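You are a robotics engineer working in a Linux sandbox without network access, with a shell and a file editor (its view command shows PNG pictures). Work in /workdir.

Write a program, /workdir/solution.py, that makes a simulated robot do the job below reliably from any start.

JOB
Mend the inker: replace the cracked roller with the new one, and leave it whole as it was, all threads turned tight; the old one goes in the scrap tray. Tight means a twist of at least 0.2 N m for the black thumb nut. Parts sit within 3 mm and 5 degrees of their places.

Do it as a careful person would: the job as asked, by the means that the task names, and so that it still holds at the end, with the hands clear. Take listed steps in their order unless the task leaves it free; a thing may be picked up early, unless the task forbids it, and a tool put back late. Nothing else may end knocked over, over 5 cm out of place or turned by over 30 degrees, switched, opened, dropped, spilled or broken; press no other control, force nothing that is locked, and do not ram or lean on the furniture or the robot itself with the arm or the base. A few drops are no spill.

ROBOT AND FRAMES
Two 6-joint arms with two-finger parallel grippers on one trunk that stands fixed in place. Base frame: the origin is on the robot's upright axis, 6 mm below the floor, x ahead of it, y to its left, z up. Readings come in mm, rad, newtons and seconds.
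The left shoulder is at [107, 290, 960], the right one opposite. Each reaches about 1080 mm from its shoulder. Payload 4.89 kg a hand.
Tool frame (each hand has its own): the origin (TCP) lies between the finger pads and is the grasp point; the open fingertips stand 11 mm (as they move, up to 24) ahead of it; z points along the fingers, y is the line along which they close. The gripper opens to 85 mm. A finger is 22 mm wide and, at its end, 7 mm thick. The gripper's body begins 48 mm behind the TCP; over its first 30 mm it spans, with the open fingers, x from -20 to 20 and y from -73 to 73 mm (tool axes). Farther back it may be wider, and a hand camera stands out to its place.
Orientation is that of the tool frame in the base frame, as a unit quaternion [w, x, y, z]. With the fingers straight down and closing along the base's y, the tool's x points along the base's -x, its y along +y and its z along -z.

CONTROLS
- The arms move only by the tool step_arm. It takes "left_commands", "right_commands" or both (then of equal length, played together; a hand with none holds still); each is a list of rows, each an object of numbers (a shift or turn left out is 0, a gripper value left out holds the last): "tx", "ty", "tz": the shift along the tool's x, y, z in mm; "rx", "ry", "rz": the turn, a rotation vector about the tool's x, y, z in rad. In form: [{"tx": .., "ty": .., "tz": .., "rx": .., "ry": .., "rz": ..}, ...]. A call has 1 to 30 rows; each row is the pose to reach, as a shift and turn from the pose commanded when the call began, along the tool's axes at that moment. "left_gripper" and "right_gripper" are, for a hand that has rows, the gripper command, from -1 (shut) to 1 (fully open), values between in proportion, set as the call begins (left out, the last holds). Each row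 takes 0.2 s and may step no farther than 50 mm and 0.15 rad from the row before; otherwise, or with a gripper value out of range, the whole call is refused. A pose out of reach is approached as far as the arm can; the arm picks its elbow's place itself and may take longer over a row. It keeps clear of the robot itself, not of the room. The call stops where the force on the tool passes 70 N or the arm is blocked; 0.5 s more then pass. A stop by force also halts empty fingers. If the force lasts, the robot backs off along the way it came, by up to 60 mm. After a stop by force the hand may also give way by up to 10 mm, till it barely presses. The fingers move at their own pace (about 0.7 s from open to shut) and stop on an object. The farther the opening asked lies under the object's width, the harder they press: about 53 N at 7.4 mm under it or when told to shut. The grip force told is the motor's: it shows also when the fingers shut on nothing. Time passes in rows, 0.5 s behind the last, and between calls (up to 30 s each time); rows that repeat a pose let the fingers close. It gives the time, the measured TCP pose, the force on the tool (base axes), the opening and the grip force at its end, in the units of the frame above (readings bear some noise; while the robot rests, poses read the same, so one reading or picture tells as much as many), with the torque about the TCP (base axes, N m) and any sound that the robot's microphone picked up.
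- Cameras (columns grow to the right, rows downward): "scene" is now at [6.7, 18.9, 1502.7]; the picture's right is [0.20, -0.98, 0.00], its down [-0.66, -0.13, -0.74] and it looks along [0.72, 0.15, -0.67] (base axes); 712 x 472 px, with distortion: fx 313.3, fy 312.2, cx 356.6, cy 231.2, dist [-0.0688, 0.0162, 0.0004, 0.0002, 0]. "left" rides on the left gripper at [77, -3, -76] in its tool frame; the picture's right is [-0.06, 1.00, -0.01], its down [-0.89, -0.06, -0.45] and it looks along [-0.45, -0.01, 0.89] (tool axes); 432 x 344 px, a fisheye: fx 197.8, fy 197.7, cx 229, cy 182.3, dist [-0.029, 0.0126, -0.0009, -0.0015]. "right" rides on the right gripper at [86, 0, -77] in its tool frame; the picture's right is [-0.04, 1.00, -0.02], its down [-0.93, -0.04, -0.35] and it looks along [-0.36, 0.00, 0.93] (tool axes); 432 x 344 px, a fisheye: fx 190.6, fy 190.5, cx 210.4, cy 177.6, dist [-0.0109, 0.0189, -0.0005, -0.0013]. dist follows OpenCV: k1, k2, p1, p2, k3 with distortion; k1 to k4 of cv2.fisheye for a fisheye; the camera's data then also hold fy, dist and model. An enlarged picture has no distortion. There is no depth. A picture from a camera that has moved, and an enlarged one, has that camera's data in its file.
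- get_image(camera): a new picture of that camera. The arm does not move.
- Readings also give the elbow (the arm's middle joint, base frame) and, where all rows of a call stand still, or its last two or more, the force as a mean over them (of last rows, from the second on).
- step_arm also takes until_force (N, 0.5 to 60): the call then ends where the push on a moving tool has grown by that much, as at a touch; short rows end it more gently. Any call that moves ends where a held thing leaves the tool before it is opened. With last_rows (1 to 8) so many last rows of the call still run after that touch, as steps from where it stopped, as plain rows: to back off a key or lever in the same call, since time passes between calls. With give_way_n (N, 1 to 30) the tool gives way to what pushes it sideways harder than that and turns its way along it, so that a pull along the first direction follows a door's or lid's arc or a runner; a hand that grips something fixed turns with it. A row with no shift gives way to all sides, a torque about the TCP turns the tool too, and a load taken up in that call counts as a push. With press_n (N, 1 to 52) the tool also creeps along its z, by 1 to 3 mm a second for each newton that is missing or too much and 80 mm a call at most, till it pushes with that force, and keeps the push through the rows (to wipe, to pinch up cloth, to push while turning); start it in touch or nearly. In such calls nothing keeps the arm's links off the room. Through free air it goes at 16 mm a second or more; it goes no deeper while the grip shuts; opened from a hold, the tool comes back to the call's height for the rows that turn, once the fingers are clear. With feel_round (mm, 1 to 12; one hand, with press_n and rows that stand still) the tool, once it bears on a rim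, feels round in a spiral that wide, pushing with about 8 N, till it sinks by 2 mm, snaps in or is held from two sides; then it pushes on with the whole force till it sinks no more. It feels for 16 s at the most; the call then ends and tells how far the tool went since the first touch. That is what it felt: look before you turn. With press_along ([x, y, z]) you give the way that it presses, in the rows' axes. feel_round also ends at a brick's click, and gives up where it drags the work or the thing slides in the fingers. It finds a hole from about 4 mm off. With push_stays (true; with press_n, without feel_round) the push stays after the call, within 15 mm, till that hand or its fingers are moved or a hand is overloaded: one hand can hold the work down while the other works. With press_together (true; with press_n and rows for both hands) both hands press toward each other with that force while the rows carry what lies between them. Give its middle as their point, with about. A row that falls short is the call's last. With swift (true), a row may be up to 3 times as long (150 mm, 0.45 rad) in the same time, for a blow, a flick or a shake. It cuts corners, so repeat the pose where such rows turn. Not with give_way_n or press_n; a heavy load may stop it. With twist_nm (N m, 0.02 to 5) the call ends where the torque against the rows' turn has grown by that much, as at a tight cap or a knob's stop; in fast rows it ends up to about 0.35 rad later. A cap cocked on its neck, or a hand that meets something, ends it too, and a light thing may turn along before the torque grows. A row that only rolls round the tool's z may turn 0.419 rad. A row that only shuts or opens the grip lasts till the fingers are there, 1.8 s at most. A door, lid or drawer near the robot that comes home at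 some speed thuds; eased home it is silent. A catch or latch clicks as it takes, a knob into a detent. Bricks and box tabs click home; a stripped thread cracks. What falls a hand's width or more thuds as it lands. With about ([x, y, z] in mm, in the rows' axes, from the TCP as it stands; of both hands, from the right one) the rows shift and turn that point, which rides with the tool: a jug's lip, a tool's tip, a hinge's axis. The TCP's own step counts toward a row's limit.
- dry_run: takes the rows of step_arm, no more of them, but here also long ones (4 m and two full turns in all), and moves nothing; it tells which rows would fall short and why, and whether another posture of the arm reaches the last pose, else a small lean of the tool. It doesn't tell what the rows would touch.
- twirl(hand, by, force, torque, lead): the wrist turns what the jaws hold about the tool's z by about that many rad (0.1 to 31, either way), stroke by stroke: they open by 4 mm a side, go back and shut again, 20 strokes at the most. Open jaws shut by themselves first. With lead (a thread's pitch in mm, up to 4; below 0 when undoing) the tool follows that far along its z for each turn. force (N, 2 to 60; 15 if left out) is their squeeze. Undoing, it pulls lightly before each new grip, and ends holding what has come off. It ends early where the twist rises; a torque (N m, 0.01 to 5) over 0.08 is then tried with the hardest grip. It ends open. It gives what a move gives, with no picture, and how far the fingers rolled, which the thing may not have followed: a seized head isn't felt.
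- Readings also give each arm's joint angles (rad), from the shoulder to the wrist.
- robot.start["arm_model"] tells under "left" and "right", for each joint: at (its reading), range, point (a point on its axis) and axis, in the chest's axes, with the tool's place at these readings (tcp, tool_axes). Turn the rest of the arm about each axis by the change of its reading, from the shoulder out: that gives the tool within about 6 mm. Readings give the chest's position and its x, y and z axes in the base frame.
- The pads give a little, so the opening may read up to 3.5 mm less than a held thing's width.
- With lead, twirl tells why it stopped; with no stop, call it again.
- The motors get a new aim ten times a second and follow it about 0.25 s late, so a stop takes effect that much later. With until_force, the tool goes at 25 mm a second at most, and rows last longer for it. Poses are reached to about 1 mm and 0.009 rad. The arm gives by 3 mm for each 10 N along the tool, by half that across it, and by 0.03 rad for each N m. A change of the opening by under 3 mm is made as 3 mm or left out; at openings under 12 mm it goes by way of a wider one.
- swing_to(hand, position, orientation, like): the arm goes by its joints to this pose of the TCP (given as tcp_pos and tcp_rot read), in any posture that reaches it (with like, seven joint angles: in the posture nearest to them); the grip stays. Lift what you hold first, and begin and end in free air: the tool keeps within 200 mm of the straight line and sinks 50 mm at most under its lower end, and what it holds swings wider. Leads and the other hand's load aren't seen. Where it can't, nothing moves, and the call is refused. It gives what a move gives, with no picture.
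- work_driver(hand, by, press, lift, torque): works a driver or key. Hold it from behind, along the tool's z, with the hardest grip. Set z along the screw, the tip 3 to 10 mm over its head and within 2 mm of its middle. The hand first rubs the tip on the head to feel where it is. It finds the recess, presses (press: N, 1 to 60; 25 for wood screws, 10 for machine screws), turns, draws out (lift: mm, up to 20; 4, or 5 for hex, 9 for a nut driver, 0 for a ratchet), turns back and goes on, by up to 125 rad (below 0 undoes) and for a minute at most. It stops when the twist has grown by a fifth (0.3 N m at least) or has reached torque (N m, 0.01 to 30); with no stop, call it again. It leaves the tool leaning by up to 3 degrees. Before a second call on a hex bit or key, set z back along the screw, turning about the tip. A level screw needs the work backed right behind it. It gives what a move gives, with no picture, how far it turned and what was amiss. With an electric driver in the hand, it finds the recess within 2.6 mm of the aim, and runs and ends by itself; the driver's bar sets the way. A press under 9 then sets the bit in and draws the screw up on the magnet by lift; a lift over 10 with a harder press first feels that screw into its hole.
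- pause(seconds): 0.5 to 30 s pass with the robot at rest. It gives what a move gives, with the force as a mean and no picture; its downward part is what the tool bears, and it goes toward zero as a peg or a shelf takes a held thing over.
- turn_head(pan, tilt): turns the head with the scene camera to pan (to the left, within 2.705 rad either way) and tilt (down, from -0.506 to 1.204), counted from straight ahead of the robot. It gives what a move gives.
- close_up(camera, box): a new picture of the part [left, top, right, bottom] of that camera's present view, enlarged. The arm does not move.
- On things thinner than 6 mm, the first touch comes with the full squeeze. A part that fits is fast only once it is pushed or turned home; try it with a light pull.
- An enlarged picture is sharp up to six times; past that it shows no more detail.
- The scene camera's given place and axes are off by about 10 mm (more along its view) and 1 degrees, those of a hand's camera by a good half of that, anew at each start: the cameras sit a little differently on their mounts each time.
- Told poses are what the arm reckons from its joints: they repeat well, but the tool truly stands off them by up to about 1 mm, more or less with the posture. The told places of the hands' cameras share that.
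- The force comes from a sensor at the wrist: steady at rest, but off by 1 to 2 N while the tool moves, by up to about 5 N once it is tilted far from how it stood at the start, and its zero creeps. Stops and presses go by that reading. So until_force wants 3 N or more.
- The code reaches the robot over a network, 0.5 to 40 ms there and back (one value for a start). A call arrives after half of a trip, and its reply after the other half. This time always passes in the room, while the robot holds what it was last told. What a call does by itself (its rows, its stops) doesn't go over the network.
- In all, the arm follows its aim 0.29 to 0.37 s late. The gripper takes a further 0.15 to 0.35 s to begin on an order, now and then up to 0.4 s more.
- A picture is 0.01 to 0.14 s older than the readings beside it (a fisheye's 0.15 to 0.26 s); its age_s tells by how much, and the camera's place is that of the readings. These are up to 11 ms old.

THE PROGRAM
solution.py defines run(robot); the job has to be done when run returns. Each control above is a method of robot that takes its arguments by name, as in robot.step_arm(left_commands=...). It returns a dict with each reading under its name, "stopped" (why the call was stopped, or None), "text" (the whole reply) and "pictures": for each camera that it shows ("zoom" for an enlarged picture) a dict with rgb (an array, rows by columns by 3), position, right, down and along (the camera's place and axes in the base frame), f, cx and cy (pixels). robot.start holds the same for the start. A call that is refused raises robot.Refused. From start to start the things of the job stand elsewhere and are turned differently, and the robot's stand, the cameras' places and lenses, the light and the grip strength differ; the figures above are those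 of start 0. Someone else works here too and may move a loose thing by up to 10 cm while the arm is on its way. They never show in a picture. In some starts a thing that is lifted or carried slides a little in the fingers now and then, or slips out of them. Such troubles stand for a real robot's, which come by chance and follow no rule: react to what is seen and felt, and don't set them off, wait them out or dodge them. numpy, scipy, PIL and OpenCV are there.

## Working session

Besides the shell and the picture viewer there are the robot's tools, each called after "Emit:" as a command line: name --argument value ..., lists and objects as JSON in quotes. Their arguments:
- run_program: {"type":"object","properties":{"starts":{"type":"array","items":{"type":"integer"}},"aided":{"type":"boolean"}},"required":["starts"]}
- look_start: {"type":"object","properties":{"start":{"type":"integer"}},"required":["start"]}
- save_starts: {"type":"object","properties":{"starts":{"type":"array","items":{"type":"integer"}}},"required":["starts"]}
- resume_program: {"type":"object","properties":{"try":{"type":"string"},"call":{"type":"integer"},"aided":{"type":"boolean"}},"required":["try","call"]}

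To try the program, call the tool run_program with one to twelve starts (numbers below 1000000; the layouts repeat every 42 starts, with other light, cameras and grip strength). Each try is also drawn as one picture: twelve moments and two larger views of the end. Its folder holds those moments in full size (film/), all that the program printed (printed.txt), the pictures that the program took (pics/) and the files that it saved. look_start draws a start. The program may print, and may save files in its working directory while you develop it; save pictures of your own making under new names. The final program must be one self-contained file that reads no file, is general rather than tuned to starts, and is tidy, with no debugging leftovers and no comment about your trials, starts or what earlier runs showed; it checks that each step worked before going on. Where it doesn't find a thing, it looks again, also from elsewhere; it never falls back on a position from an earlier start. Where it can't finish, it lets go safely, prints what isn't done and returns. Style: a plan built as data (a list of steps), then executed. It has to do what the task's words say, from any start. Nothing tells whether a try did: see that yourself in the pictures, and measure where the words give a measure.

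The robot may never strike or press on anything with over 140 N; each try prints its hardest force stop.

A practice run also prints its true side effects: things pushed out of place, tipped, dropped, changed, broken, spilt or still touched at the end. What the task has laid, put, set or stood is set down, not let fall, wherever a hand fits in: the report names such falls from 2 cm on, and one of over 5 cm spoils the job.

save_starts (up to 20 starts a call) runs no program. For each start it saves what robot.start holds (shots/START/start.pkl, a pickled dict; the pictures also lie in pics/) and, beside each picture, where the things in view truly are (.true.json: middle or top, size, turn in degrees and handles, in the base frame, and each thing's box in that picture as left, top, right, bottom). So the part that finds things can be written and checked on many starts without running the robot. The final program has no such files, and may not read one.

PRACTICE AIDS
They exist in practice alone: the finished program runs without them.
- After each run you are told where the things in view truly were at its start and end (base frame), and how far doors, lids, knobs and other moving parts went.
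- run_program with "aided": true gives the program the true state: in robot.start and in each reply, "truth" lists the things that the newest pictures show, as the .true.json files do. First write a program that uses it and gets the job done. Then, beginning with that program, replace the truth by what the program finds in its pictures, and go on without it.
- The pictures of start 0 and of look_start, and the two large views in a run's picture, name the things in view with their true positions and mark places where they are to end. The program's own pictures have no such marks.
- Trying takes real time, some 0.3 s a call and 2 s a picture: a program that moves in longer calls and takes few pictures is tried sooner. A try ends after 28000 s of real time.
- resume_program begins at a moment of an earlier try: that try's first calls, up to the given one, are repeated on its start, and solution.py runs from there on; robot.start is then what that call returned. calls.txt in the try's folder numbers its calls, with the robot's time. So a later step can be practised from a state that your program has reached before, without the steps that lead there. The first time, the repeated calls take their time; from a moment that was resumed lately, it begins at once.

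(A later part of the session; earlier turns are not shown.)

```bash
cd /workdir && cat src/10_geometry.py src/20_shapes.py src/30_arm.py
```

```text
from collections import namedtuple
from contextlib import suppress
from copy import copy
from functools import lru_cache
from itertools import product

import cv2
import numpy as np
from scipy import ndimage
from scipy.spatial import ConvexHull, KDTree
from scipy.spatial.transform import Rotation

HANDS = ("left", "right")
SIDE = {"left": 1.0, "right": -1.0}
UP = np.array([0.0, 0.0, 1.0])
PIXEL_OFFSET = 0.5
IMPOSSIBLE = 1e4


class Trouble(Exception):
    """A step did not work."""


# ---------------------------------------------------------------- poses (4 x 4, mm)

def shift(x=0.0, y=0.0, z=0.0):
    pose = np.eye(4)
    pose[:3, 3] = x, y, z
    return pose


def turn(x=0.0, y=0.0, z=0.0):
    pose = np.eye(4)
    pose[:3, :3] = cv2.Rodrigues(np.array([x, y, z], float))[0]
    return pose


def inverse(pose):
    back = np.eye(4)
    back[:3, :3] = pose[:3, :3].T
    back[:3, 3] = -pose[:3, :3].T @ pose[:3, 3]
    return back


def apply(pose, points):
    return np.asarray(points, float) @ pose[:3, :3].T + pose[:3, 3]


def rotvec(pose):
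    return Rotation.from_matrix(pose[:3, :3]).as_rotvec()


def nudge(step):
    """A shift and a turn as a pose."""
    return shift(*step[:3]) @ turn(*step[3:6])


def motion(pose):
    """A pose as a shift and a turn."""
    return np.r_[pose[:3, 3], rotvec(pose)]


def placed(pose, point):
    """The same orientation at another point."""
    return shift(*(np.asarray(point) - pose[:3, 3])) @ pose


def raised(pose, height):
    return shift(z=height) @ pose


def at_height(pose, z):
    return raised(pose, z - pose[2, 3])


def between(a, b, share):
    swung = a @ turn(*share * rotvec(inverse(a) @ b))
    return placed(swung, a[:3, 3] + share * (b[:3, 3] - a[:3, 3]))


def gap(a, b):
    """Distance and angle between two poses."""
    return np.linalg.norm(a[:3, 3] - b[:3, 3]), np.linalg.norm(rotvec(inverse(a) @ b))


def close(a, b, distance, angle):
    return bool(np.all(np.less(gap(a, b), (distance, angle))))


def heading(pose):
    """Turn of a thing about the upright, read from its y axis."""
    return np.arctan2(-pose[0, 1], pose[1, 1])


def levelled(pose):
    return shift(*pose[:3, 3]) @ turn(z=heading(pose))


def unit(vectors):
    return vectors / np.maximum(np.linalg.norm(vectors, axis=-1, keepdims=True), 1e-9)


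DOWN = turn(y=np.pi)


# ---------------------------------------------------------------- shapes

class Body:
    """A rigid thing made of convex solids, each given by its corners."""

    def __init__(self, *solids):
        self.solids, self.corners = solids, np.vstack(solids)
        self.planes, ends, normals, first = [], [], [], 0
        for corners in solids:
            hull = ConvexHull(corners)
            self.planes.append(np.unique(hull.equations.round(6), axis=0))
            for face, neighbours in enumerate(hull.neighbors):
                for i, other in enumerate(neighbours):
                    pair = hull.equations[[face, other], :3]
                    if other > face and pair[0] @ pair[1] < 0.99999:
                        ends.append(first + np.delete(hull.simplices[face], i))
                        normals.append(pair)
            first += len(corners)
        self.ends, self.normals = np.array(ends), np.array(normals)
        self.faces, self.starts = np.vstack(self.planes), np.cumsum([0] + [len(planes) for planes in self.planes[:-1]])
        self.sharp = np.sum(self.normals[:, 0] * self.normals[:, 1], axis=1) < 0.9

    def edges_from(self, eye):
        """Corner pairs of the creases and silhouettes that face the eye."""
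        facing = np.einsum("efi,ei->ef", self.normals, eye - self.corners[self.ends[:, 0]]) > 0
        return self.ends[np.where(self.sharp, facing.any(axis=1), facing[:, 0] != facing[:, 1])]

    def hides(self, points, eye):
        hidden = np.zeros(len(points), bool)
        for planes in self.planes:
            start = points @ planes[:, :3].T + planes[:, 3] + 0.05
            rise = planes[:, :3] @ eye + planes[:, 3] + 0.05 - start
            cut = -start / np.where(np.abs(rise) < 1e-9, 1e-9, rise)
            hidden |= np.where(rise < 0, cut, 0).max(axis=1).clip(0) < np.where(rise >= 0, cut, 1).min(axis=1)
        return hidden

    def distance(self, points):
        """A lower bound of each point's distance; below zero inside."""
        return np.maximum.reduceat(points @ self.faces[:, :3].T + self.faces[:, 3], self.starts, axis=1).min(axis=1)


def block(xs, ys, zs):
    return np.array([(x, y, z) for x in xs for y in ys for z in zs], float)


def prism(profile, ys):
    """An (x, z) profile drawn out along y."""
    return np.array([(x, y, z) for x, z in profile for y in ys], float)


def circle(radius, sides=40):
    angles = (np.arange(sides) + 0.5) * 2 * np.pi / sides
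    return radius * np.c_[np.cos(angles), np.sin(angles)]


def post(radius, zs, sides=40):
    return prism(circle(radius, sides), zs)[:, [0, 2, 1]]


def both(value):
    return -value, value


# The inker's parts at their nominal size; one scale for all of them is measured at each start.
# Their x points away from the robot, their y along the rollers and their z up.
FRAME_TOP, BRIDGE_TOP, STUD_TOP, STUD_Y = 166.2, 176.2, 187.8, 90.2
STACK_FOOT, BEARING = 53.3, 8.0
BRIDGE_WIDTH, BRIDGE_HALF, BRIDGE_FOOT, NUT_HALF = 23.8, 5.0, 15.2, 7.9
RACK_SEATS, RACK_SEAT_Z, RACK_TOP = (-114.2, -38.1, 38.1, 114.2), 35.7, 38.0
TRAY_RIM, TRAY_FLOOR = 41.0, 4.0
PITCH = 1.0


def frame_body():
    solids = [block(both(55), both(125.2), (0, 12)), prism(circle(18), both(63.5)) + [0, 0, 35]]
    for end in (1, -1):
        solids.append(prism([(-44.7, 12), (44.7, 12), (-22.1, FRAME_TOP), (22.1, FRAME_TOP)], (end * 79.9, end * 100)))
        cheek = np.array([(44.7, 12), (8.55, 12), (8.55, FRAME_TOP - 5), (11.6, FRAME_TOP), (22.1, FRAME_TOP)])
        solids += [prism(cheek * [face, 1], (end * 68.2, end * 79.9)) for face in (1, -1)]
        stud = np.vstack([post(3, (FRAME_TOP, STUD_TOP - 3), 20), post(2, (STUD_TOP,), 20)])
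        solids.append(stud + [0, end * STUD_Y, 0])
    return Body(*solids)


def roller_body(radius):
    bearing = np.vstack([prism(circle(BEARING, 24), (68.5, 76)), prism(circle(BEARING - 2, 24), (77.8,))])
    return Body(prism(circle(radius), both(63.5)), prism(circle(4, 16), both(69)), bearing, bearing * [1, -1, 1])


def bridge_body():
    solids = [block(both(BRIDGE_WIDTH / 2), both(100), both(BRIDGE_HALF))]
    for end in (1, -1):
        solids.append(block(both(7), (end * 70, end * 78), (-BRIDGE_FOOT, -BRIDGE_HALF)))
        solids.append(post(4, (BRIDGE_HALF - 1, BRIDGE_HALF + 0.01), 20) + [0, end * STUD_Y, 0])
    return Body(*solids)


def nut_body():
    return Body(post(13.3, (-3.1, NUT_HALF)), post(7, (-NUT_HALF, -3.1), 24), post(3.3, both(NUT_HALF + 0.01), 20))


def rack_body():
    solids = [block(both(155), both(81), (0, 8))]
    stops = [-152] + [seat + side for seat in RACK_SEATS for side in both(13)] + [152]
    for end in (1, -1):
        rail, ledge = (end * 68.2, end * 81), RACK_SEAT_Z - BEARING
        solids += [block(both(155), (end * 81, end * 85), (0, RACK_TOP)), block(both(152), rail, (8, ledge))]
        solids += [block(stops[i:i + 2], rail, (ledge, RACK_TOP)) for i in range(0, 10, 2)]
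    return Body(*solids)


def tray_body(width, length):
    x, y = width / 2, length / 2
    walls = [block((s * x, s * (x - 3)), both(y), (0, TRAY_RIM)) for s in (1, -1)]
    walls += [block(both(x), (s * y, s * (y - 3)), (0, TRAY_RIM)) for s in (1, -1)]
    return Body(block(both(x), both(y), (0, TRAY_FLOOR)), *walls)


def fingertip(opening):
    """How far the fingertips stand ahead of the TCP."""
    return np.sqrt(57.15 ** 2 - (opening / 2 - 5.8) ** 2) - 32.85


def pads_body(opening):
    """The finger pads as the hand's camera sees them."""
    half, tip = opening / 2, fingertip(opening) - 3.2
    return Body(*[block(both(10.9), (s * (half + a), s * (half + b)), (tip - 34.1, tip))
                  for s in (1, -1) for a, b in ((0, 1.53), (1.53, 6.6))])


def knuckles_body(opening):
    """The rest of the gripper, as far as it can hide things from the hand's camera."""
    half, tip = opening / 2, fingertip(opening)
    solids = [block(both(20), both(40), (-72, -48))]
    for s in (1, -1):
        solids.append(block(both(8), (s * (half + 6.6), s * (half + 15)), (tip - 45, tip - 10)))
        solids.append(np.vstack([block(both(16), (s * (half + 4), s * (half + 34)), (tip - 39,)),
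                                 block(both(20), (s * 5, s * 68), (-70,))]))
    return Body(*solids)


@lru_cache
def hand_points(opening):
    """Points on the fingertips, and points on the rest of the hand with its camera."""
    half, tip = opening / 2, fingertip(opening)
    tips = block((-11, 0, 11), (*both(half), *both(half + 7)), (tip, tip - 8, tip - 16))
    rest = [block(both(8), both(half + 14), (tip - 15, tip - 28)), block(both(18), both(half + 30), (tip - 42,)),
            block(both(20), (0, *both(35), *both(62 + half / 4)), (-48, -70)), post(38, (-90, -115), 12),
            block((-56,), (-18, 0, 18), (-78, -98, -118)), block((63, 84, 101), (-18, 0, 18), (-80, -104)),
            block((75, 90), (-18, 0, 18), (-69,)), block((48,), both(8), (-98,))]
    return tips, np.vstack(rest)


# ---------------------------------------------------------------- the arms

UPPER_ARM, FOREARM, WRIST_ACROSS, WRIST_LINK, TOOL_LENGTH, ARM_OFFSET = 425.0, 392.0, 127.0, 100.0, 242.0, 134.0
ROLL_LIMIT = 2.93
ROW_KEYS = ("tx", "ty", "tz", "rx", "ry", "rz")


class Arm:
    """One arm: its geometry, its readings and its moves."""

    def __init__(self, robot, name):
        self.robot, self.name, self.side = robot, name, SIDE[name]
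        start = robot.start
        self.base = np.add(start["chest position"], start["arm_model"][name]["point"][0])
        self.note(start)
        self.aim = self.pose

    def note(self, reply):
        w, x, y, z = reply[self.name + "_tcp_rot"]
        self.pose = shift(*reply[self.name + "_tcp_pos"]) @ turn(*Rotation.from_quat([x, y, z, w]).as_rotvec())
        self.force = np.array(reply[self.name + "_ft_force"], float)
        self.moment = np.array(reply[self.name + "_moment"], float)
        self.opening = float(reply[self.name + "_gripper_width"])
        self.squeeze = float(reply[self.name + "_gripper_force"])
        self.stopped = reply["stopped"]
        self.reply = reply  #DBG

    def posture(self, tool):
        """Spare reach, wrist roll and the links (end, end, radius) with the tool at this pose."""
        along = tool[:3, 2]
        wrist = tool[:3, 3] - TOOL_LENGTH * along
        x, y, _ = wrist - self.base
        pan = np.arctan2(y, x) + self.side * np.arcsin(min(1.0, ARM_OFFSET / np.hypot(x, y)))
        out, across = np.array([np.cos(pan), np.sin(pan), 0]), np.array([-np.sin(pan), np.cos(pan), 0])
        link = unit(np.cross(along, across))
        knuckle = wrist - WRIST_LINK * link
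        cuff = knuckle + WRIST_ACROSS * self.side * across
        far, high = (cuff - self.base) @ out, cuff[2] - self.base[2]
        span = np.hypot(far, high)
        bend = np.arccos(np.clip((UPPER_ARM ** 2 + span ** 2 - FOREARM ** 2) / (2 * UPPER_ARM * span), -1, 1))
        lift = np.arctan2(high, far) + bend
        elbow = self.base + UPPER_ARM * (np.cos(lift) * out + np.sin(lift) * UP)
        roll = np.arctan2(link @ tool[:3, 1], -link @ tool[:3, 0])
        links = [(elbow, cuff, 45), (cuff + 25 * self.side * across, knuckle, 45),
                 (knuckle - 25 * link, wrist, 44), (wrist, tool[:3, 3] - 125 * along, 40)]
        return UPPER_ARM + FOREARM - span, roll, np.array([[*a, *b, radius] for a, b, radius in links])

    def within_reach(self, tool):
        """This pose, drawn toward the shoulder till the arm reaches it."""
        while self.posture(tool)[0] < 12 and np.linalg.norm((self.base - tool[:3, 3])[:2]) > 400:
            tool = shift(*5 * unit((self.base - tool[:3, 3]) * [1, 1, 0])) @ tool
        return tool

    def send(self, steps, opening=None, **options):
        """One call; each step is a shift and a turn from the pose last aimed at."""
        rows = [dict(zip(ROW_KEYS, map(float, np.round(step, 5)))) for step in steps]
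        if opening is not None:
            options[self.name + "_gripper"] = float(np.clip(opening / 42.5 - 1, -1, 1))
        try:
            self.note(self.robot.step_arm(**{self.name + "_commands": rows}, **options))
        except self.robot.Refused as refusal:
            raise Trouble(f"a move of the {self.name} arm was refused: {refusal}") from refusal
        touched = self.stopped and "as was asked" in self.stopped
        if touched:
            line = np.linspace([np.zeros(6), *steps[:-1]], steps, 50).reshape(-1, 6)
            steps = [line[np.linalg.norm(apply(self.aim, line[:, :3]) - self.pose[:3, 3], axis=1).argmin()]]
        self.aim = self.aim @ nudge(steps[-1])
        debug_call(self, rows, options)  #DBG
        if self.stopped and not touched or not close(self.aim, self.pose, 15, 0.08):
            self.aim = self.pose
            raise Trouble(f"the {self.name} arm {self.stopped or 'fell short of its aim'}")

    def way(self, start, goal, pace=40.0):
        """Poses along a straight line, easing in and out, with the wrist rolling inside its range."""
        rolls = [self.posture(pose)[1] for pose in (start, goal)]
        first, last = start @ turn(z=-rolls[0]), goal @ turn(z=-rolls[1])
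        count = int(np.ceil(1.25 * max(gap(start, goal)[0] / pace, gap(start, goal)[1] / 0.145, 0.1)))
        while True:
            shares = np.arange(count + 1) / count
            shares -= 0.25 * np.sin(2 * np.pi * shares) / (2 * np.pi)
            poses = [between(first, last, s) @ turn(z=rolls[0] + s * (rolls[1] - rolls[0])) for s in shares]
            if max(gap(a, b)[1] for a, b in zip(poses, poses[1:])) < 0.148:
                return poses[1:]
            count += 1

    def travel(self, *goals, opening=None, pace=40.0):
        """Move through free air by way of these poses."""
        for stops in (goals, goals[-1:]):
            poses = [pose for leg in zip((self.aim, *stops), stops) for pose in self.way(*leg, pace)] + [goals[-1]]
            for first in range(0, len(poses), 30):
                back = inverse(self.aim)
                self.send([motion(back @ pose) for pose in poses[first:first + 30]], opening)
            if close(self.aim, self.pose, 3.5, 0.03):
                return
            self.aim = self.pose
        raise Trouble(f"the {self.name} arm fell short of its aim")

    def feel(self, force, *legs):
        """Go by these legs (pose, mm a row) till something pushes back; tells whether it did."""
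        steps, last = [], self.aim
        for goal, pace in legs:
            count = int(max(gap(last, goal)[0] / pace, gap(last, goal)[1] / 0.1)) + 1
            steps += [motion(inverse(self.aim) @ between(last, goal, (i + 1) / count)) for i in range(count)]
            last = goal
        self.send(steps[::-1][::len(steps) // 31 + 1][::-1], until_force=force)
        return bool(self.stopped)

    def screw(self, hold, angle, rise=0.0, pace=0.41, opening=None):
        """Turn about the axis of a nut that lies at hold in the hand; anticlockwise from above is positive."""
        axis, centre = hold[:3, 2], hold[:3, 3]
        if abs(axis[2]) > 0.9998:
            axis = -UP
        else:
            pace = min(pace, 0.145)
        count = int(abs(angle) / pace) + 1
        rows = [0] * (3 if opening else 0) + [1] * count
        for first in range(0, len(rows), 30):
            shares = np.cumsum(rows[first:first + 30]) / count
            self.send([np.r_[centre - apply(turn(*s * angle * axis), centre) + s * rise * axis, s * angle * axis] for s in shares], opening)

    def twist(self, hold):
        """The torque about the upright through what lies at hold in the hand."""
        return (self.moment - np.cross(self.pose[:3, :3] @ hold[:3, 3], self.force) / 1000)[2]

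    def rise(self, height, rows=1, opening=None):
        self.send([np.r_[height * self.aim[2, :3], 0, 0, 0]] * rows, opening)

    def grip(self, opening):
        self.rise(0.0, opening=opening)

    def rest(self):
        self.note(self.robot.pause(seconds=0.5))
```

```bash
cd /workdir && cat src/40_vision.py
```

```text
# ---------------------------------------------------------------- seeing

class Placed:
    """A body at a pose; a fit may change the pose and the scale."""

    def __init__(self, body, pose, scale=1.0):
        self.body, self.pose, self.scale = body, pose, scale

    @property
    def matrix(self):
        return self.pose @ np.diag([self.scale] * 3 + [1.0])

    def at(self, x=0.0, y=0.0, z=0.0):
        """The pose at a point of the body."""
        return self.pose @ shift(*self.scale * np.array([x, y, z]))

    def distance(self, points):
        return self.scale * self.body.distance(apply(np.linalg.inv(self.matrix), points))

    def adjust(self, change):
        self.pose, self.scale = self.pose @ nudge(change), self.scale * (1 + change[6])


class View:
    """A picture with its camera. The mount corrects the place that the camera is said to have."""

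    def __init__(self, picture, mount):
        self.rgb, self.mount = picture["rgb"], mount
        axes = np.column_stack([picture[k] for k in ("right", "down", "along")])
        self.told = shift(*picture["position"]) @ turn(*Rotation.from_matrix(axes).as_rotvec())
        self.focal = np.array([picture["f"], picture.get("fy", picture["f"])])
        self.centre = np.array([picture["cx"], picture["cy"]]) - PIXEL_OFFSET
        self.model, self.dist = picture.get("model"), picture.get("dist")
        self.size = np.array(self.rgb.shape[1::-1])
        self.tone = cv2.GaussianBlur(np.log(self.rgb.astype(np.float32) + 25), (0, 0), 0.7)

    @property
    def pose(self):
        return self.told @ self.mount.pose

    def project(self, points):
        local = apply(inverse(self.pose), points)
        off = np.maximum(np.linalg.norm(local[..., :2], axis=-1), 1e-9)
        if self.model == "fisheye":
            angle = np.arctan2(off, local[..., 2])
            radius = angle * np.polyval([*self.dist[::-1], 1], angle ** 2)
        else:
            radius = np.minimum(off / np.maximum(local[..., 2], 1e-3), 20)
            if self.model == "radial":
                radius = radius * np.polyval([self.dist[1], self.dist[0], 1], radius ** 2)
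        return self.centre + self.focal * local[..., :2] * (radius / off)[..., None]

    def inside(self, pixels, border=3):
        return np.all((pixels >= border) & (pixels <= self.size - 1 - border), axis=-1)


def sample(image, pixels, border=cv2.BORDER_REPLICATE):
    """The image at a two-dimensional array of pixel positions."""
    return cv2.remap(image, pixels.astype(np.float32), None, cv2.INTER_LINEAR, borderMode=border)


def outline(view, thing, others=(), spacing=4.0):
    """Points (in the thing's own frame) on its visible edges, and the edges' normals in the picture."""
    matrix, eye = thing.matrix, view.pose[:3, 3]
    pairs = thing.body.edges_from(apply(np.linalg.inv(matrix), eye))
    ends = thing.body.corners[pairs]
    lengths = np.linalg.norm(np.diff(view.project(apply(matrix, ends)), axis=1)[:, 0], axis=1).clip(1e-6, 1500)
    total = np.cumsum(lengths)
    marks = np.arange(spacing / 2, total[-1], spacing)
    edge = np.searchsorted(total, marks)
    run = ends[edge, 1] - ends[edge, 0]
    share = (total[edge] - marks) / lengths[edge]
    local = ends[edge, 0] + share[:, None] * run
    world = apply(matrix, local)
    keep = np.flatnonzero(view.inside(view.project(world)))
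    for other in [thing] + [o for o in others if o is not thing]:
        back = np.linalg.inv(other.matrix)
        keep = keep[~other.body.hides(apply(back, world[keep]), apply(back, eye))]
    tangent = unit(view.project(apply(matrix, local[keep] + 0.1 * unit(run[keep]))) - view.project(world[keep]))
    outline.source = pairs[edge[keep]], share[keep]  #DBG
    return local[keep], tangent[:, ::-1] * [1, -1]


def edge_peaks(view, pixels, normals, reach):
    """Offsets and strengths (0 to 1) of the picture's edges along each normal."""
    steps = np.arange(-reach - 2, reach + 3)
    line = pixels[:, None] + steps[:, None] * normals[:, None]
    along = (normals[:, ::-1] * [1, -1])[:, None]
    strips = [sample(view.tone, line + k * along) for k in (-2, -1, 0, 1, 2)]
    profile = np.mean(strips, axis=0)
    slope = np.linalg.norm(profile[:, 2:] - profile[:, :-2], axis=2) / 2
    askew = np.linalg.norm(strips[3] + strips[4] - strips[0] - strips[1], axis=2)[:, 2:-2] / 6
    before, middle, after = slope[:, :-2], slope[:, 1:-1], slope[:, 2:]
    peak = (middle > before) & (middle >= after) & view.inside(line[:, 2:-2], 1)
    offsets = steps[2:-2] + peak * (after - before) / np.maximum(2 * (2 * middle - before - after), 1e-6)
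    height = peak * np.maximum(middle - 1.5 * askew - 0.006, 0)
    return offsets, height ** 2 / (height ** 2 + 0.03 ** 2)


def evidence(view, thing, others):
    """Pixels and normals along the thing's visible outline, and how clearly the picture shows an edge at each."""
    local, normals = outline(view, thing, others)
    if len(local) < 8:
        return np.zeros((1, 2)), np.zeros((1, 2)), np.zeros(1)
    pixels = view.project(apply(thing.matrix, local))
    offsets, strength = edge_peaks(view, pixels, normals, 3)
    return pixels, normals, np.max(strength * np.exp(-0.5 * (offsets / 1.5) ** 2), axis=1)


def support(view, thing, others=()):
    """The share of the thing's visible outline that the picture confirms."""
    return float(evidence(view, thing, others)[2].mean())


def certainty(view, thing, others):
    """A stricter support: edges of all directions have to show, and those of other things prove nothing."""
    pixels, normals, shown = evidence(view, thing, others)
    worst = np.linalg.eigvals(np.linalg.solve(normals.T @ normals + np.eye(2), (shown * normals.T) @ normals)).real.min()
    explained = np.vstack([[[-99, -99]]] + [view.project(apply(o.matrix, outline(view, o, others, 3.0)[0])) for o in others])
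    own = KDTree(explained).query(pixels)[0] > 3
    return float(min((shown.mean() + worst) / 2, shown[own].sum() / (own.sum() + 2)))


def fit(sights, freedom, widths=(8, 4, 2, 1.2)):
    """Move things till their outlines lie on the pictures' edges.

    sights: (view, things to match, things that hide them); freedom: thing -> its seven spreads
    (shift, turn, scale, in its own frame); widths: the search widths in pixels, coarse to fine.
    """
    free = [(thing, i, s) for thing, spreads in freedom.items() for i, s in enumerate(spreads) if s]
    moved = np.zeros(len(free))
    for width in widths:
        slopes, offsets, strengths = [], [], []
        for view, things, others in sights:
            for thing in things:
                local, normals = outline(view, thing, [*things, *others])
                if not len(local):
                    continue
                pixels = view.project(apply(thing.matrix, local))
                slope = np.zeros((len(local), len(free)))
                for column, (mover, i, spread) in enumerate(free):
                    if mover is thing or mover is view.mount:
                        state = mover.pose, mover.scale
                        mover.adjust(1e-3 * spread * np.eye(7)[i])
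                        slope[:, column] = 1e3 * np.sum((view.project(apply(thing.matrix, local)) - pixels) * normals, axis=1)
                        mover.pose, mover.scale = state
                offset, strength = edge_peaks(view, pixels, normals, int(2.5 * width) + 1)
                slopes.append(slope)
                offsets.append(offset)
                strengths.append(strength)
        if not slopes:
            return
        slope, offset, strength = np.vstack(slopes), np.vstack(offsets), np.vstack(strengths)
        step = np.zeros(len(free))
        for blur in np.geomspace(width, 0.55 * width, 8):
            pull = strength * np.exp(-0.5 * ((offset - (slope @ step)[:, None]) / blur) ** 2)
            total = pull.sum(axis=1) + 1e-9
            weight = total / (total + 0.3) / (8 * blur ** 2)
            target = np.sum(pull * offset, axis=1) / total
            step = np.linalg.solve(slope.T @ (weight[:, None] * slope) + np.eye(len(free)), slope.T @ (weight * target) - moved)
        moved += step
        for (mover, i, spread), amount in zip(free, step):
            mover.adjust(amount * spread * np.eye(7)[i])


def edge_maps(view, slack):
    """For eight directions: how near each pixel lies to an edge that runs that way."""
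    gx, gy = (cv2.Sobel(view.tone, -1, *order, scale=1 / 8) for order in ((1, 0), (0, 1)))
    xx, yy, xy = (cv2.GaussianBlur((a * b).sum(axis=2), (0, 0), 0.8) for a, b in ((gx, gx), (gy, gy), (gx, gy)))
    energy = np.hypot(xx - yy, 2 * xy)
    strength, angle = energy / (energy + 0.03 ** 2), 0.5 * np.arctan2(2 * xy, xx - yy)
    disc = cv2.getStructuringElement(cv2.MORPH_ELLIPSE, (2 * int(slack / 2) + 1,) * 2)
    maps = [strength * np.cos(angle - np.float32(i * np.pi / 8)) ** 12 for i in range(8)]
    return np.stack([cv2.GaussianBlur(cv2.dilate(m, disc), (0, 0), max(0.5, slack / 3)) for m in maps])


def grid(spans, step):
    """Offsets that fill a box with these half sides."""
    return block(*[np.arange(-int(s / step), int(s / step) + 1) * step for s in spans])


def search(view, thing, poses, offsets, step, others=(), keep=4):
    """The likeliest of these poses, each tried at all offsets, by the edges of one picture."""
    distance = np.linalg.norm(poses[0][:3, 3] - view.pose[:3, 3])
    maps = edge_maps(view, step * view.focal[0] / distance)
    found = []
    for pose in poses:
        trial = Placed(thing.body, pose, thing.scale)
        local, normals = outline(view, trial, others, 3.0)
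        if len(local) < 8:
            continue
        some = slice(None, None, len(local) // 160 + 1)
        direction = np.round(np.arctan2(normals[some, 1], normals[some, 0]) * 8 / np.pi).astype(int) % 8
        pixels = view.project(apply(trial.matrix, local[some]) + offsets[:, None])
        column, row = np.moveaxis(np.round(pixels).clip(0, view.size - 1).astype(int), -1, 0)
        scores = np.mean(maps[direction, row, column] * view.inside(pixels, 0), axis=1)
        for _ in range(min(keep, 3)):
            best = np.argmax(scores)
            found.append((scores[best], shift(*offsets[best]) @ pose))
            scores[np.linalg.norm(offsets - offsets[best], axis=1) < 2.5 * step] = -1
    return [pose for _, pose in sorted(found, key=lambda f: -f[0])[:keep]]


def best_fit(view, thing, poses, spreads, others=(), widths=(6, 3, 1.5), judge=support):
    """Fit the thing from each of these poses and leave it at the best; gives its score."""
    results, scale = [], thing.scale
    for pose in poses:
        thing.pose, thing.scale = pose, scale
        fit([(view, [thing], others)], {thing: spreads}, widths)
        results.append((judge(view, thing, others), thing.pose, thing.scale))
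    score, thing.pose, thing.scale = max(results, key=lambda r: r[0], default=(0.0, thing.pose, scale))
    return score


def covered(view, things, grow=0):
    """The pixels that these things cover."""
    mask = np.zeros(view.rgb.shape[:2], np.uint8)
    for thing in things:
        for corners in thing.body.solids:
            pixels = view.project(apply(thing.matrix, corners)).clip(-3000, 3000)
            cv2.fillConvexPoly(mask, cv2.convexHull(pixels.round().astype(np.int32)), 1)
    return cv2.dilate(mask, np.ones((2 * grow + 1,) * 2, np.uint8)) > 0


def spot_inker(view, height):
    """Likely poses of the inker on a table of about this height, by its pattern of colours."""
    green, ys = (62, 88, 66), (-50, -25, 0, 25, 50)
    patches = [(green, [(-44 + 0.147 * z, y, z) for y in (-92, -78, 78, 92) for z in (25, 55, 85, 115, 145)]),
               (green, block((-48,), (-112, -50, 0, 50, 112), (11,))), ((25, 25, 25), block(both(4), (-94, -86, 86, 94), (186,))),
               ((190, 182, 155), block((-12,), ys, (149, 153))), ((135, 72, 35), block((-15,), ys, (118, 124))),
               ((88, 84, 84), block((-19,), ys, (84,))), ((160, 160, 160), block((0,), ys, (175,)))]
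    points = np.vstack([p for _, p in patches])
    wanted = np.log(np.vstack([[colour] * len(p) for colour, p in patches]) + 25.0)
    offsets = grid((330, 650, 0), 7) + [800, 0, height]

    def pattern(tones):
        tones = tones - tones.mean(axis=-2, keepdims=True)
        tones = tones - 0.6 * tones.mean(axis=-1, keepdims=True)
        return tones.reshape(*tones.shape[:-2], -1)

    found = []
    for yaw in np.radians(np.arange(-36, 37, 6)):
        pixels = view.project(apply(turn(z=yaw), points) + offsets[:, None])
        seen = pattern(sample(view.tone, pixels))
        scores = seen @ unit(pattern(wanted)) / (np.linalg.norm(seen, axis=1) + 0.3) * view.inside(pixels).all(axis=1)
        found.append((scores.max(), shift(*offsets[scores.argmax()]) @ turn(z=yaw)))
    return max(found, key=lambda f: f[0])


class Table:
    """A map of the table round the inker: where it is bare, and how high other things stand."""

    CELL = 5.0

    def __init__(self, pose):
        self.pose = pose
        xs, ys = np.arange(-420, 421, self.CELL), np.arange(-700, 701, self.CELL)
        self.cells = apply(pose, block(xs, ys, (0,))).reshape(len(xs), len(ys), 3)
        self.corner = np.array([xs[0], ys[0]])

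    def seen_as(self, view, mask, height=0.0):
        """A picture's mask, laid on the map at this height."""
        return sample(mask.astype(np.float32), view.project(self.cells + height * UP), cv2.BORDER_CONSTANT) > 0.5

    def bare_pixels(self, view, known):
        """The pixels that show bare table: large, smooth regions in the table's colour."""
        tone = cv2.GaussianBlur(view.tone, (0, 0), 0.8)
        slope = np.sqrt(sum(cv2.Sobel(tone, -1, *order, scale=1 / 8) ** 2 for order in ((1, 0), (0, 1))).sum(axis=2))
        labels, _ = ndimage.label(ndimage.binary_opening((slope < 0.028) & ~covered(view, known), iterations=1))
        probes = view.project(apply(self.pose, grid((170, 420, 0), 20) - [50, 0, 0]))
        column, row = probes[view.inside(probes)].astype(int).T
        lit = view.rgb[row, column].max(axis=1) > 45
        votes = np.bincount(labels[row, column][lit], minlength=2)
        votes[0] = 0
        if votes.max() < 30:
            return np.zeros(labels.shape, bool)
        main = labels[row, column] == votes.argmax()
        off = tone - np.median(tone[row[main], column[main]], axis=0)
        level = off.mean(axis=2)
        alike = (np.abs(level) < 0.4) & (np.linalg.norm(off - level[..., None], axis=2) < 0.07)
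        bare = np.isin(labels, np.flatnonzero(votes > 0.3 * votes.max())) & alike
        return ndimage.binary_dilation(bare, iterations=2, mask=alike)

    def carve(self, views, known, rack, tray):
        """What lies between a camera and bare table is free air, if the first view or two others say so."""
        masks = [self.bare_pixels(view, known) for view in views]

        def votes(height, masks=masks):
            free = [self.seen_as(view, mask, height) for view, mask in zip(views, masks)]
            return np.sum([free[0], *free], axis=0)

        rows = self.seen_as(views[0], masks[0])[:len(self.cells) // 2, 70:-70].mean(axis=1)
        front = self.corner[0] + self.CELL * max(np.flatnonzero(rows[:-25] < 0.25), default=0)
        depth = apply(inverse(self.pose), self.cells)[..., 0]
        self.bare = ~ndimage.binary_opening(votes(0.0) < 2, np.ones((6, 6))) & (depth > front)
        blocked = votes(6.0, [mask | own_pixels(view, rack) for view, mask in zip(views, masks)]) < 2
        solid = [*known, Placed(Body(tray.body.corners), tray.pose)]
        apart = np.min([thing.distance(self.cells.reshape(-1, 3) + 30 * UP) for thing in solid], axis=0).reshape(depth.shape)
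        labels, count = ndimage.label(ndimage.binary_opening(blocked & (depth > front + 5) & (apart > 20), np.ones((6, 6))))
        self.heights, self.air = [], []
        for needed in (1, 2):
            standing, tops = labels > 0, np.r_[0.0, np.full(count, 105.0)]
            for height in np.arange(15.0, 286.0, 15.0):
                tops[labels[standing]] = max(height, 105.0)
                standing = ndimage.binary_opening(standing & (votes(height) < needed), np.ones((2, 2)))
            heights = ndimage.grey_dilation(tops[labels], size=(3, 3))
            # Right behind the job's things no camera sees the table.
            self.heights.append(np.where(depth > 0, np.minimum(heights, 3 * (apart - 30)), heights))
            self.air.append(self.distance_map(self.heights[-1]))

    @staticmethod
    def distance_map(heights):
        solid = heights[::2, ::2, None] > np.arange(0.0, 460.0, 10.0)
        if not solid.any():
            return np.full(solid.shape, 300.0)
        return 10.0 * np.where(solid, 0.5 - ndimage.distance_transform_edt(solid), ndimage.distance_transform_edt(~solid) - 0.5)

    def changes(self, before, view, excused):
        """Middles and areas of the patches that differ between two pictures taken from one place."""
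        pixels = [v.project(self.cells + 12 * UP) for v in (before, view)]
        old, new = sample(before.tone, pixels[0]), sample(view.tone, pixels[1])
        shown = before.inside(pixels[0]) & view.inside(pixels[1]) & ~self.seen_as(view, covered(view, excused, 4), 12)
        new -= np.median((new - old)[shown], axis=0)
        change = np.maximum(new - cv2.dilate(old, None), cv2.erode(old, None) - new).max(axis=2)
        changed = ndimage.binary_opening(shown & (change > 0.12), np.ones((2, 2)))
        labels, count = ndimage.label(ndimage.binary_dilation(changed, iterations=2))
        patches = [self.cells[changed & (labels == label + 1)] for label in range(count)]
        debug_mask(view, change * shown, changed)  #DBG
        return [((patch.min(axis=0) + patch.max(axis=0)) / 2, len(patch) * self.CELL ** 2) for patch in patches]

    def room(self, points):
        """How far the bare table reaches round each point."""
        return self.CELL * ndimage.map_coordinates(ndimage.distance_transform_edt(self.bare), self.index(points), order=1)

    def index(self, points):
        return ((apply(inverse(self.pose), points)[:, :2] - self.corner) / self.CELL).T

    def distance(self, points):
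        """How far these points are from the other things on the table: at their likely and at their utmost height."""
        index = [*self.index(points) / 2, (points[:, 2] - self.pose[2, 3]).clip(0) / 10]
        return np.array([ndimage.map_coordinates(air, index, order=1, cval=300.0) for air in self.air])


def own_pixels(view, thing):
    """The pixels in which a thing shows its own main colour."""
    mask = covered(view, [thing], 1)
    if not mask.any():
        return mask
    off = view.tone - np.median(view.tone[mask], axis=0)
    level = off.mean(axis=2)
    return mask & (np.abs(level) < 0.42) & (np.linalg.norm(off - level[..., None], axis=2) < 0.15)


def red_pixels(view, least):
    red, green, blue = np.moveaxis(view.tone, 2, 0)
    return (red - green > least) & (red - blue > least - 0.2)


def red_rectangle(table, views, known):
    """Pose, width and length of the largest red thing on the table."""
    seen = np.zeros(table.cells.shape[:2], bool)
    for view in views:
        mask = red_pixels(view, 0.5) & ~covered(view, known, 2)
        on_rim = table.seen_as(view, mask, TRAY_RIM / 2)
        regions, count = ndimage.label(ndimage.binary_dilation(ndimage.binary_opening(on_rim), iterations=3))
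        if not count:
            continue
        sizes = np.bincount(regions[on_rim], minlength=count + 1)[1:]
        middles = np.array(ndimage.center_of_mass(on_rim, regions, range(1, count + 1))) * table.CELL
        pieces = 1 + np.flatnonzero((sizes > 0.12 * sizes.max()) & (np.linalg.norm(middles - middles[sizes.argmax()], axis=1) < 210))
        near = np.zeros(mask.shape, np.uint8)
        spots = view.project(table.cells[np.isin(regions, pieces)] + TRAY_RIM / 2 * UP)
        cv2.fillConvexPoly(near, cv2.convexHull(spots.round().astype(np.int32)), 1)
        layers = []
        for height in (TRAY_RIM, TRAY_FLOOR):
            cells = cv2.findNonZero(table.seen_as(view, mask & (near > 0), height).astype(np.uint8))
            layers.append(np.zeros(seen.shape, np.uint8))
            if cells is not None:
                cv2.fillConvexPoly(layers[-1], cv2.convexHull(cells), 1)
        seen |= np.all(layers, axis=0)
    if seen.sum() < 100:
        return None, 0.0, 0.0
    corners = cv2.boxPoints(cv2.minAreaRect(table.cells[seen][:, :2].astype(np.float32)))
    short, long = sorted((corners[1] - corners[0], corners[2] - corners[1]), key=np.linalg.norm)
    yaw = np.arctan(-long[0] / (long[1] or 1e-9))
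    return shift(*corners.mean(axis=0), table.pose[2, 3]) @ turn(z=yaw), np.linalg.norm(short), np.linalg.norm(long)
```

```bash
cd /workdir && cat src/50_parts.py
```

```text
# ---------------------------------------------------------------- the loose parts

# A place for a part: its pose there, the thing that holds it, how far it has to rise to come free,
# and what speaks against that place.
Spot = namedtuple("Spot", "pose holder depth cost", defaults=[0.0])


class Part(Placed):
    """A loose part.

    half is half its width in the fingers, foot how far it reaches below its origin, and lie how far
    it is overturned about its y. Each kind of part also tells:
    spins: the turns that leave its shape alike;
    lies, yaws: the ways in which it can rest (degrees);
    leans: the hand's slants about the closing line (degrees), each with an offset from the middle;
    loose, gripped, astray: the spreads of a fit at rest, in the hand and anywhere else;
    sure: the certainty from which a fit leaves no doubt.
    """

    spins, sides = [np.eye(4)], both(np.pi / 2)
    lies, yaws = (0,), np.arange(-90, 90, 4)
    leans = [(0, 0), (-7, 0), (7, 0), (-14, 0), (14, 0), (-22, 0), (22, 0), (30, 0)]

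    def __init__(self, name, body, half, foot, pose, scale):
        super().__init__(body, pose, scale)
        self.name, self.half, self.foot = name, half * scale, foot * scale
        self.spot, self.lie, self.tight = Spot(pose, None, 0.0), 0.0, False

    @property
    def gape(self):
        return 2 * self.half + 16

    def adjust(self, change):
        self.pose = self.pose @ turn(y=-self.lie) @ nudge(change) @ turn(y=self.lie)

    def settle(self, pose):
        """Take note that the part rests at this pose."""
        self.pose = pose

    def grasp(self, side, lean, off, depth):
        """The tool's pose in the part's frame, with the fingertips this far below the part's origin."""
        ahead = (depth - 11 * abs(np.sin(lean))) / np.cos(lean)
        return turn(z=side) @ DOWN @ shift(x=off) @ turn(y=lean) @ shift(z=ahead - fingertip(2 * self.half))

    def grasps(self, leans=None, depths=None):
        """Pairs of what speaks against a grasp and that grasp."""
        depths = depths or self.depths
        return [(8 * np.radians(lean) ** 2 + abs(off) / 40 + 0.08 * (depths[0] - depth),
                 turn(y=-self.lie) @ self.grasp(side, np.radians(lean), off, depth))
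                for side in self.sides for lean, off in leans or self.leans for depth in depths]

    def approach(self, tool):
        """The tool's poses on its way to this grasp: over the part, right before it and round it."""
        near = tool @ shift(*20 * unit(tool[2, :3] * [1, 0, 1]))
        return raised(near, 18 + self.half), near, tool

    def fills(self, arm):
        """Whether the fingers are shut on something as wide as this part."""
        return arm.squeeze > 5 and -4 < arm.opening - 2 * self.half < 2.5

    def extent(self, pose, margin=0.0):
        """The corners of a box round the part at this pose."""
        corners = self.scale * self.body.corners
        return apply(pose, block(*zip(corners.min(axis=0) - margin, corners.max(axis=0) + margin)))

    def rests(self, ground, lie, yaws):
        """The part's poses when it rests that way on the origin of ground."""
        lie = turn(y=np.radians(lie))
        lie = raised(lie, -self.scale * apply(lie, self.body.corners)[:, 2].min())
        return [ground @ turn(z=np.radians(yaw)) @ lie for yaw in yaws]

    def set_downs(self, ground):
        """The poses in which a hand may leave the part there."""
        return self.rests(ground, 0, [0])

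    def hull_points(self):
        low, high = self.scale * self.body.corners.min(axis=0), self.scale * self.body.corners.max(axis=0)
        return block((low[0], high[0]), np.linspace(low[1], high[1], 9), (low[2], high[2]))


class Roller(Part):
    spins = [turn(y=a) for a in np.radians(np.arange(-48, 49, 4))]
    leans = Part.leans + [(15, 20), (20, 28), (25, 36)]
    depths, free_at = (15, 11), FRAME_TOP + BEARING
    loose = (3, 3, 1.5, 0.01, 0, 0.03, 0)
    gripped = (0.5, 3, 3, 0.05, 0, 0.005, 0)
    astray = (6, 6, 6, 0.1, 0, 0.1, 0)

    def __init__(self, name, radius, pose, scale):
        super().__init__(name, roller_body(radius), radius, radius, pose, scale)
        self.sure = 0.45 if name == "cracked roller" else 0.6  # worn grey rubber shows faint edges


class Bridge(Part):
    """An overturned bridge is righted by passing it from hand to hand, each taking it off its middle."""

    lies = (0, 64, -64, 90, -90, 180)
    depths, free_at, sure = (10, 6), STUD_TOP + BRIDGE_HALF, 0.68
    loose = (3, 3, 1, 0.005, 0.01, 0.03, 0)
    gripped = (0.5, 3, 3, 0.05, 0.01, 0.005, 0)
    astray = (6, 6, 6, 0.1, 0.1, 0.1, 0)

    def __init__(self, name, pose, scale):
        super().__init__(name, bridge_body(), BRIDGE_WIDTH / 2, BRIDGE_FOOT, pose, scale)

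    def settle(self, pose):
        quarters = round(np.arctan2(-pose[2, 0], pose[2, 2]) / (np.pi / 2))
        self.pose, self.lie = pose, quarters * np.pi / 2
        self.half = self.scale * (BRIDGE_HALF if quarters % 2 else BRIDGE_WIDTH / 2)

    def grasps(self, leans=None, depths=None):
        if not self.lie:
            return super().grasps(leans, depths)
        slants, depth = ((0, 15, -15), 8) if abs(self.lie) < 2 else ((30, -30), self.scale * BRIDGE_HALF - 1.3)
        return super().grasps(list(product(slants, both(28))), (depth, depth - 1.5))


class Nut(Part):
    """An overturned nut is righted by a quarter turn at a time, in a slanting hand."""

    spins = [turn(z=a) for a in np.radians(np.arange(-180, 180, 10))]
    lies, yaws = (0, 37, 90, 180), np.arange(-180, 180, 20)
    sides, leans = (0.0,), [(0, 0), (-8, 0), (-14, 0)]
    free_at, sure = STUD_TOP + NUT_HALF, 0.55
    loose = (3, 3, 0.7, 0, 0, 0.1, 0)
    gripped = (3, 0.5, 2, 0.01, 0.04, 0, 0)
    astray = (5, 5, 5, 0.1, 0.1, 0.1, 0)

    def __init__(self, name, pose, scale):
        super().__init__(name, nut_body(), 13.6, NUT_HALF, pose, scale)
        self.depths = (self.foot - 2.5,)
        self.thread = 0.0  # the angle for which it is known to run on its stud

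    def settle(self, pose):
        x, y, z = pose[2, :3]
        self.lie = 0.0 if z > 0.94 else np.arccos(max(z, -1.0))
        self.spins = Nut.spins if abs(z) > 0.94 else Part.spins
        self.pose = pose if abs(z) > 0.94 else pose @ turn(z=np.arctan2(-y, -x))

    @property
    def next_lie(self):
        return np.pi / 2 if self.lie > 1.8 else 0.0

    def grasps(self, leans=None, depths=None):
        if not self.lie:
            return super().grasps(leans, depths)
        ends = self.rests(np.eye(4), np.degrees(self.lie), [0])[0], self.set_downs(np.eye(4))[0]
        tips, grasps = hand_points(2 * self.half)[0], []
        for slant, side, off in product((0, *both(0.17)), (0, np.pi), (0, *both(4), *both(8))):
            grasp = shift(z=2.4) @ turn(y=slant - (self.lie + self.next_lie) / 2) @ turn(z=side) @ DOWN @ shift(x=off)
            ahead = min((apply(end @ grasp, tips)[:, 2].min() - 1.7) / -(end @ grasp)[2, 2] for end in ends)
            cover = ahead + fingertip(2 * self.half)
            if cover > 0.5:
                grasps.append((abs(off) / 8 + abs(8 - cover) / 4, grasp @ shift(z=ahead)))
        return grasps

    def set_downs(self, ground):
        return self.rests(raised(ground, 2 * bool(self.lie)), np.degrees(self.next_lie), range(0, 360, 45) if self.lie else [0])
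```

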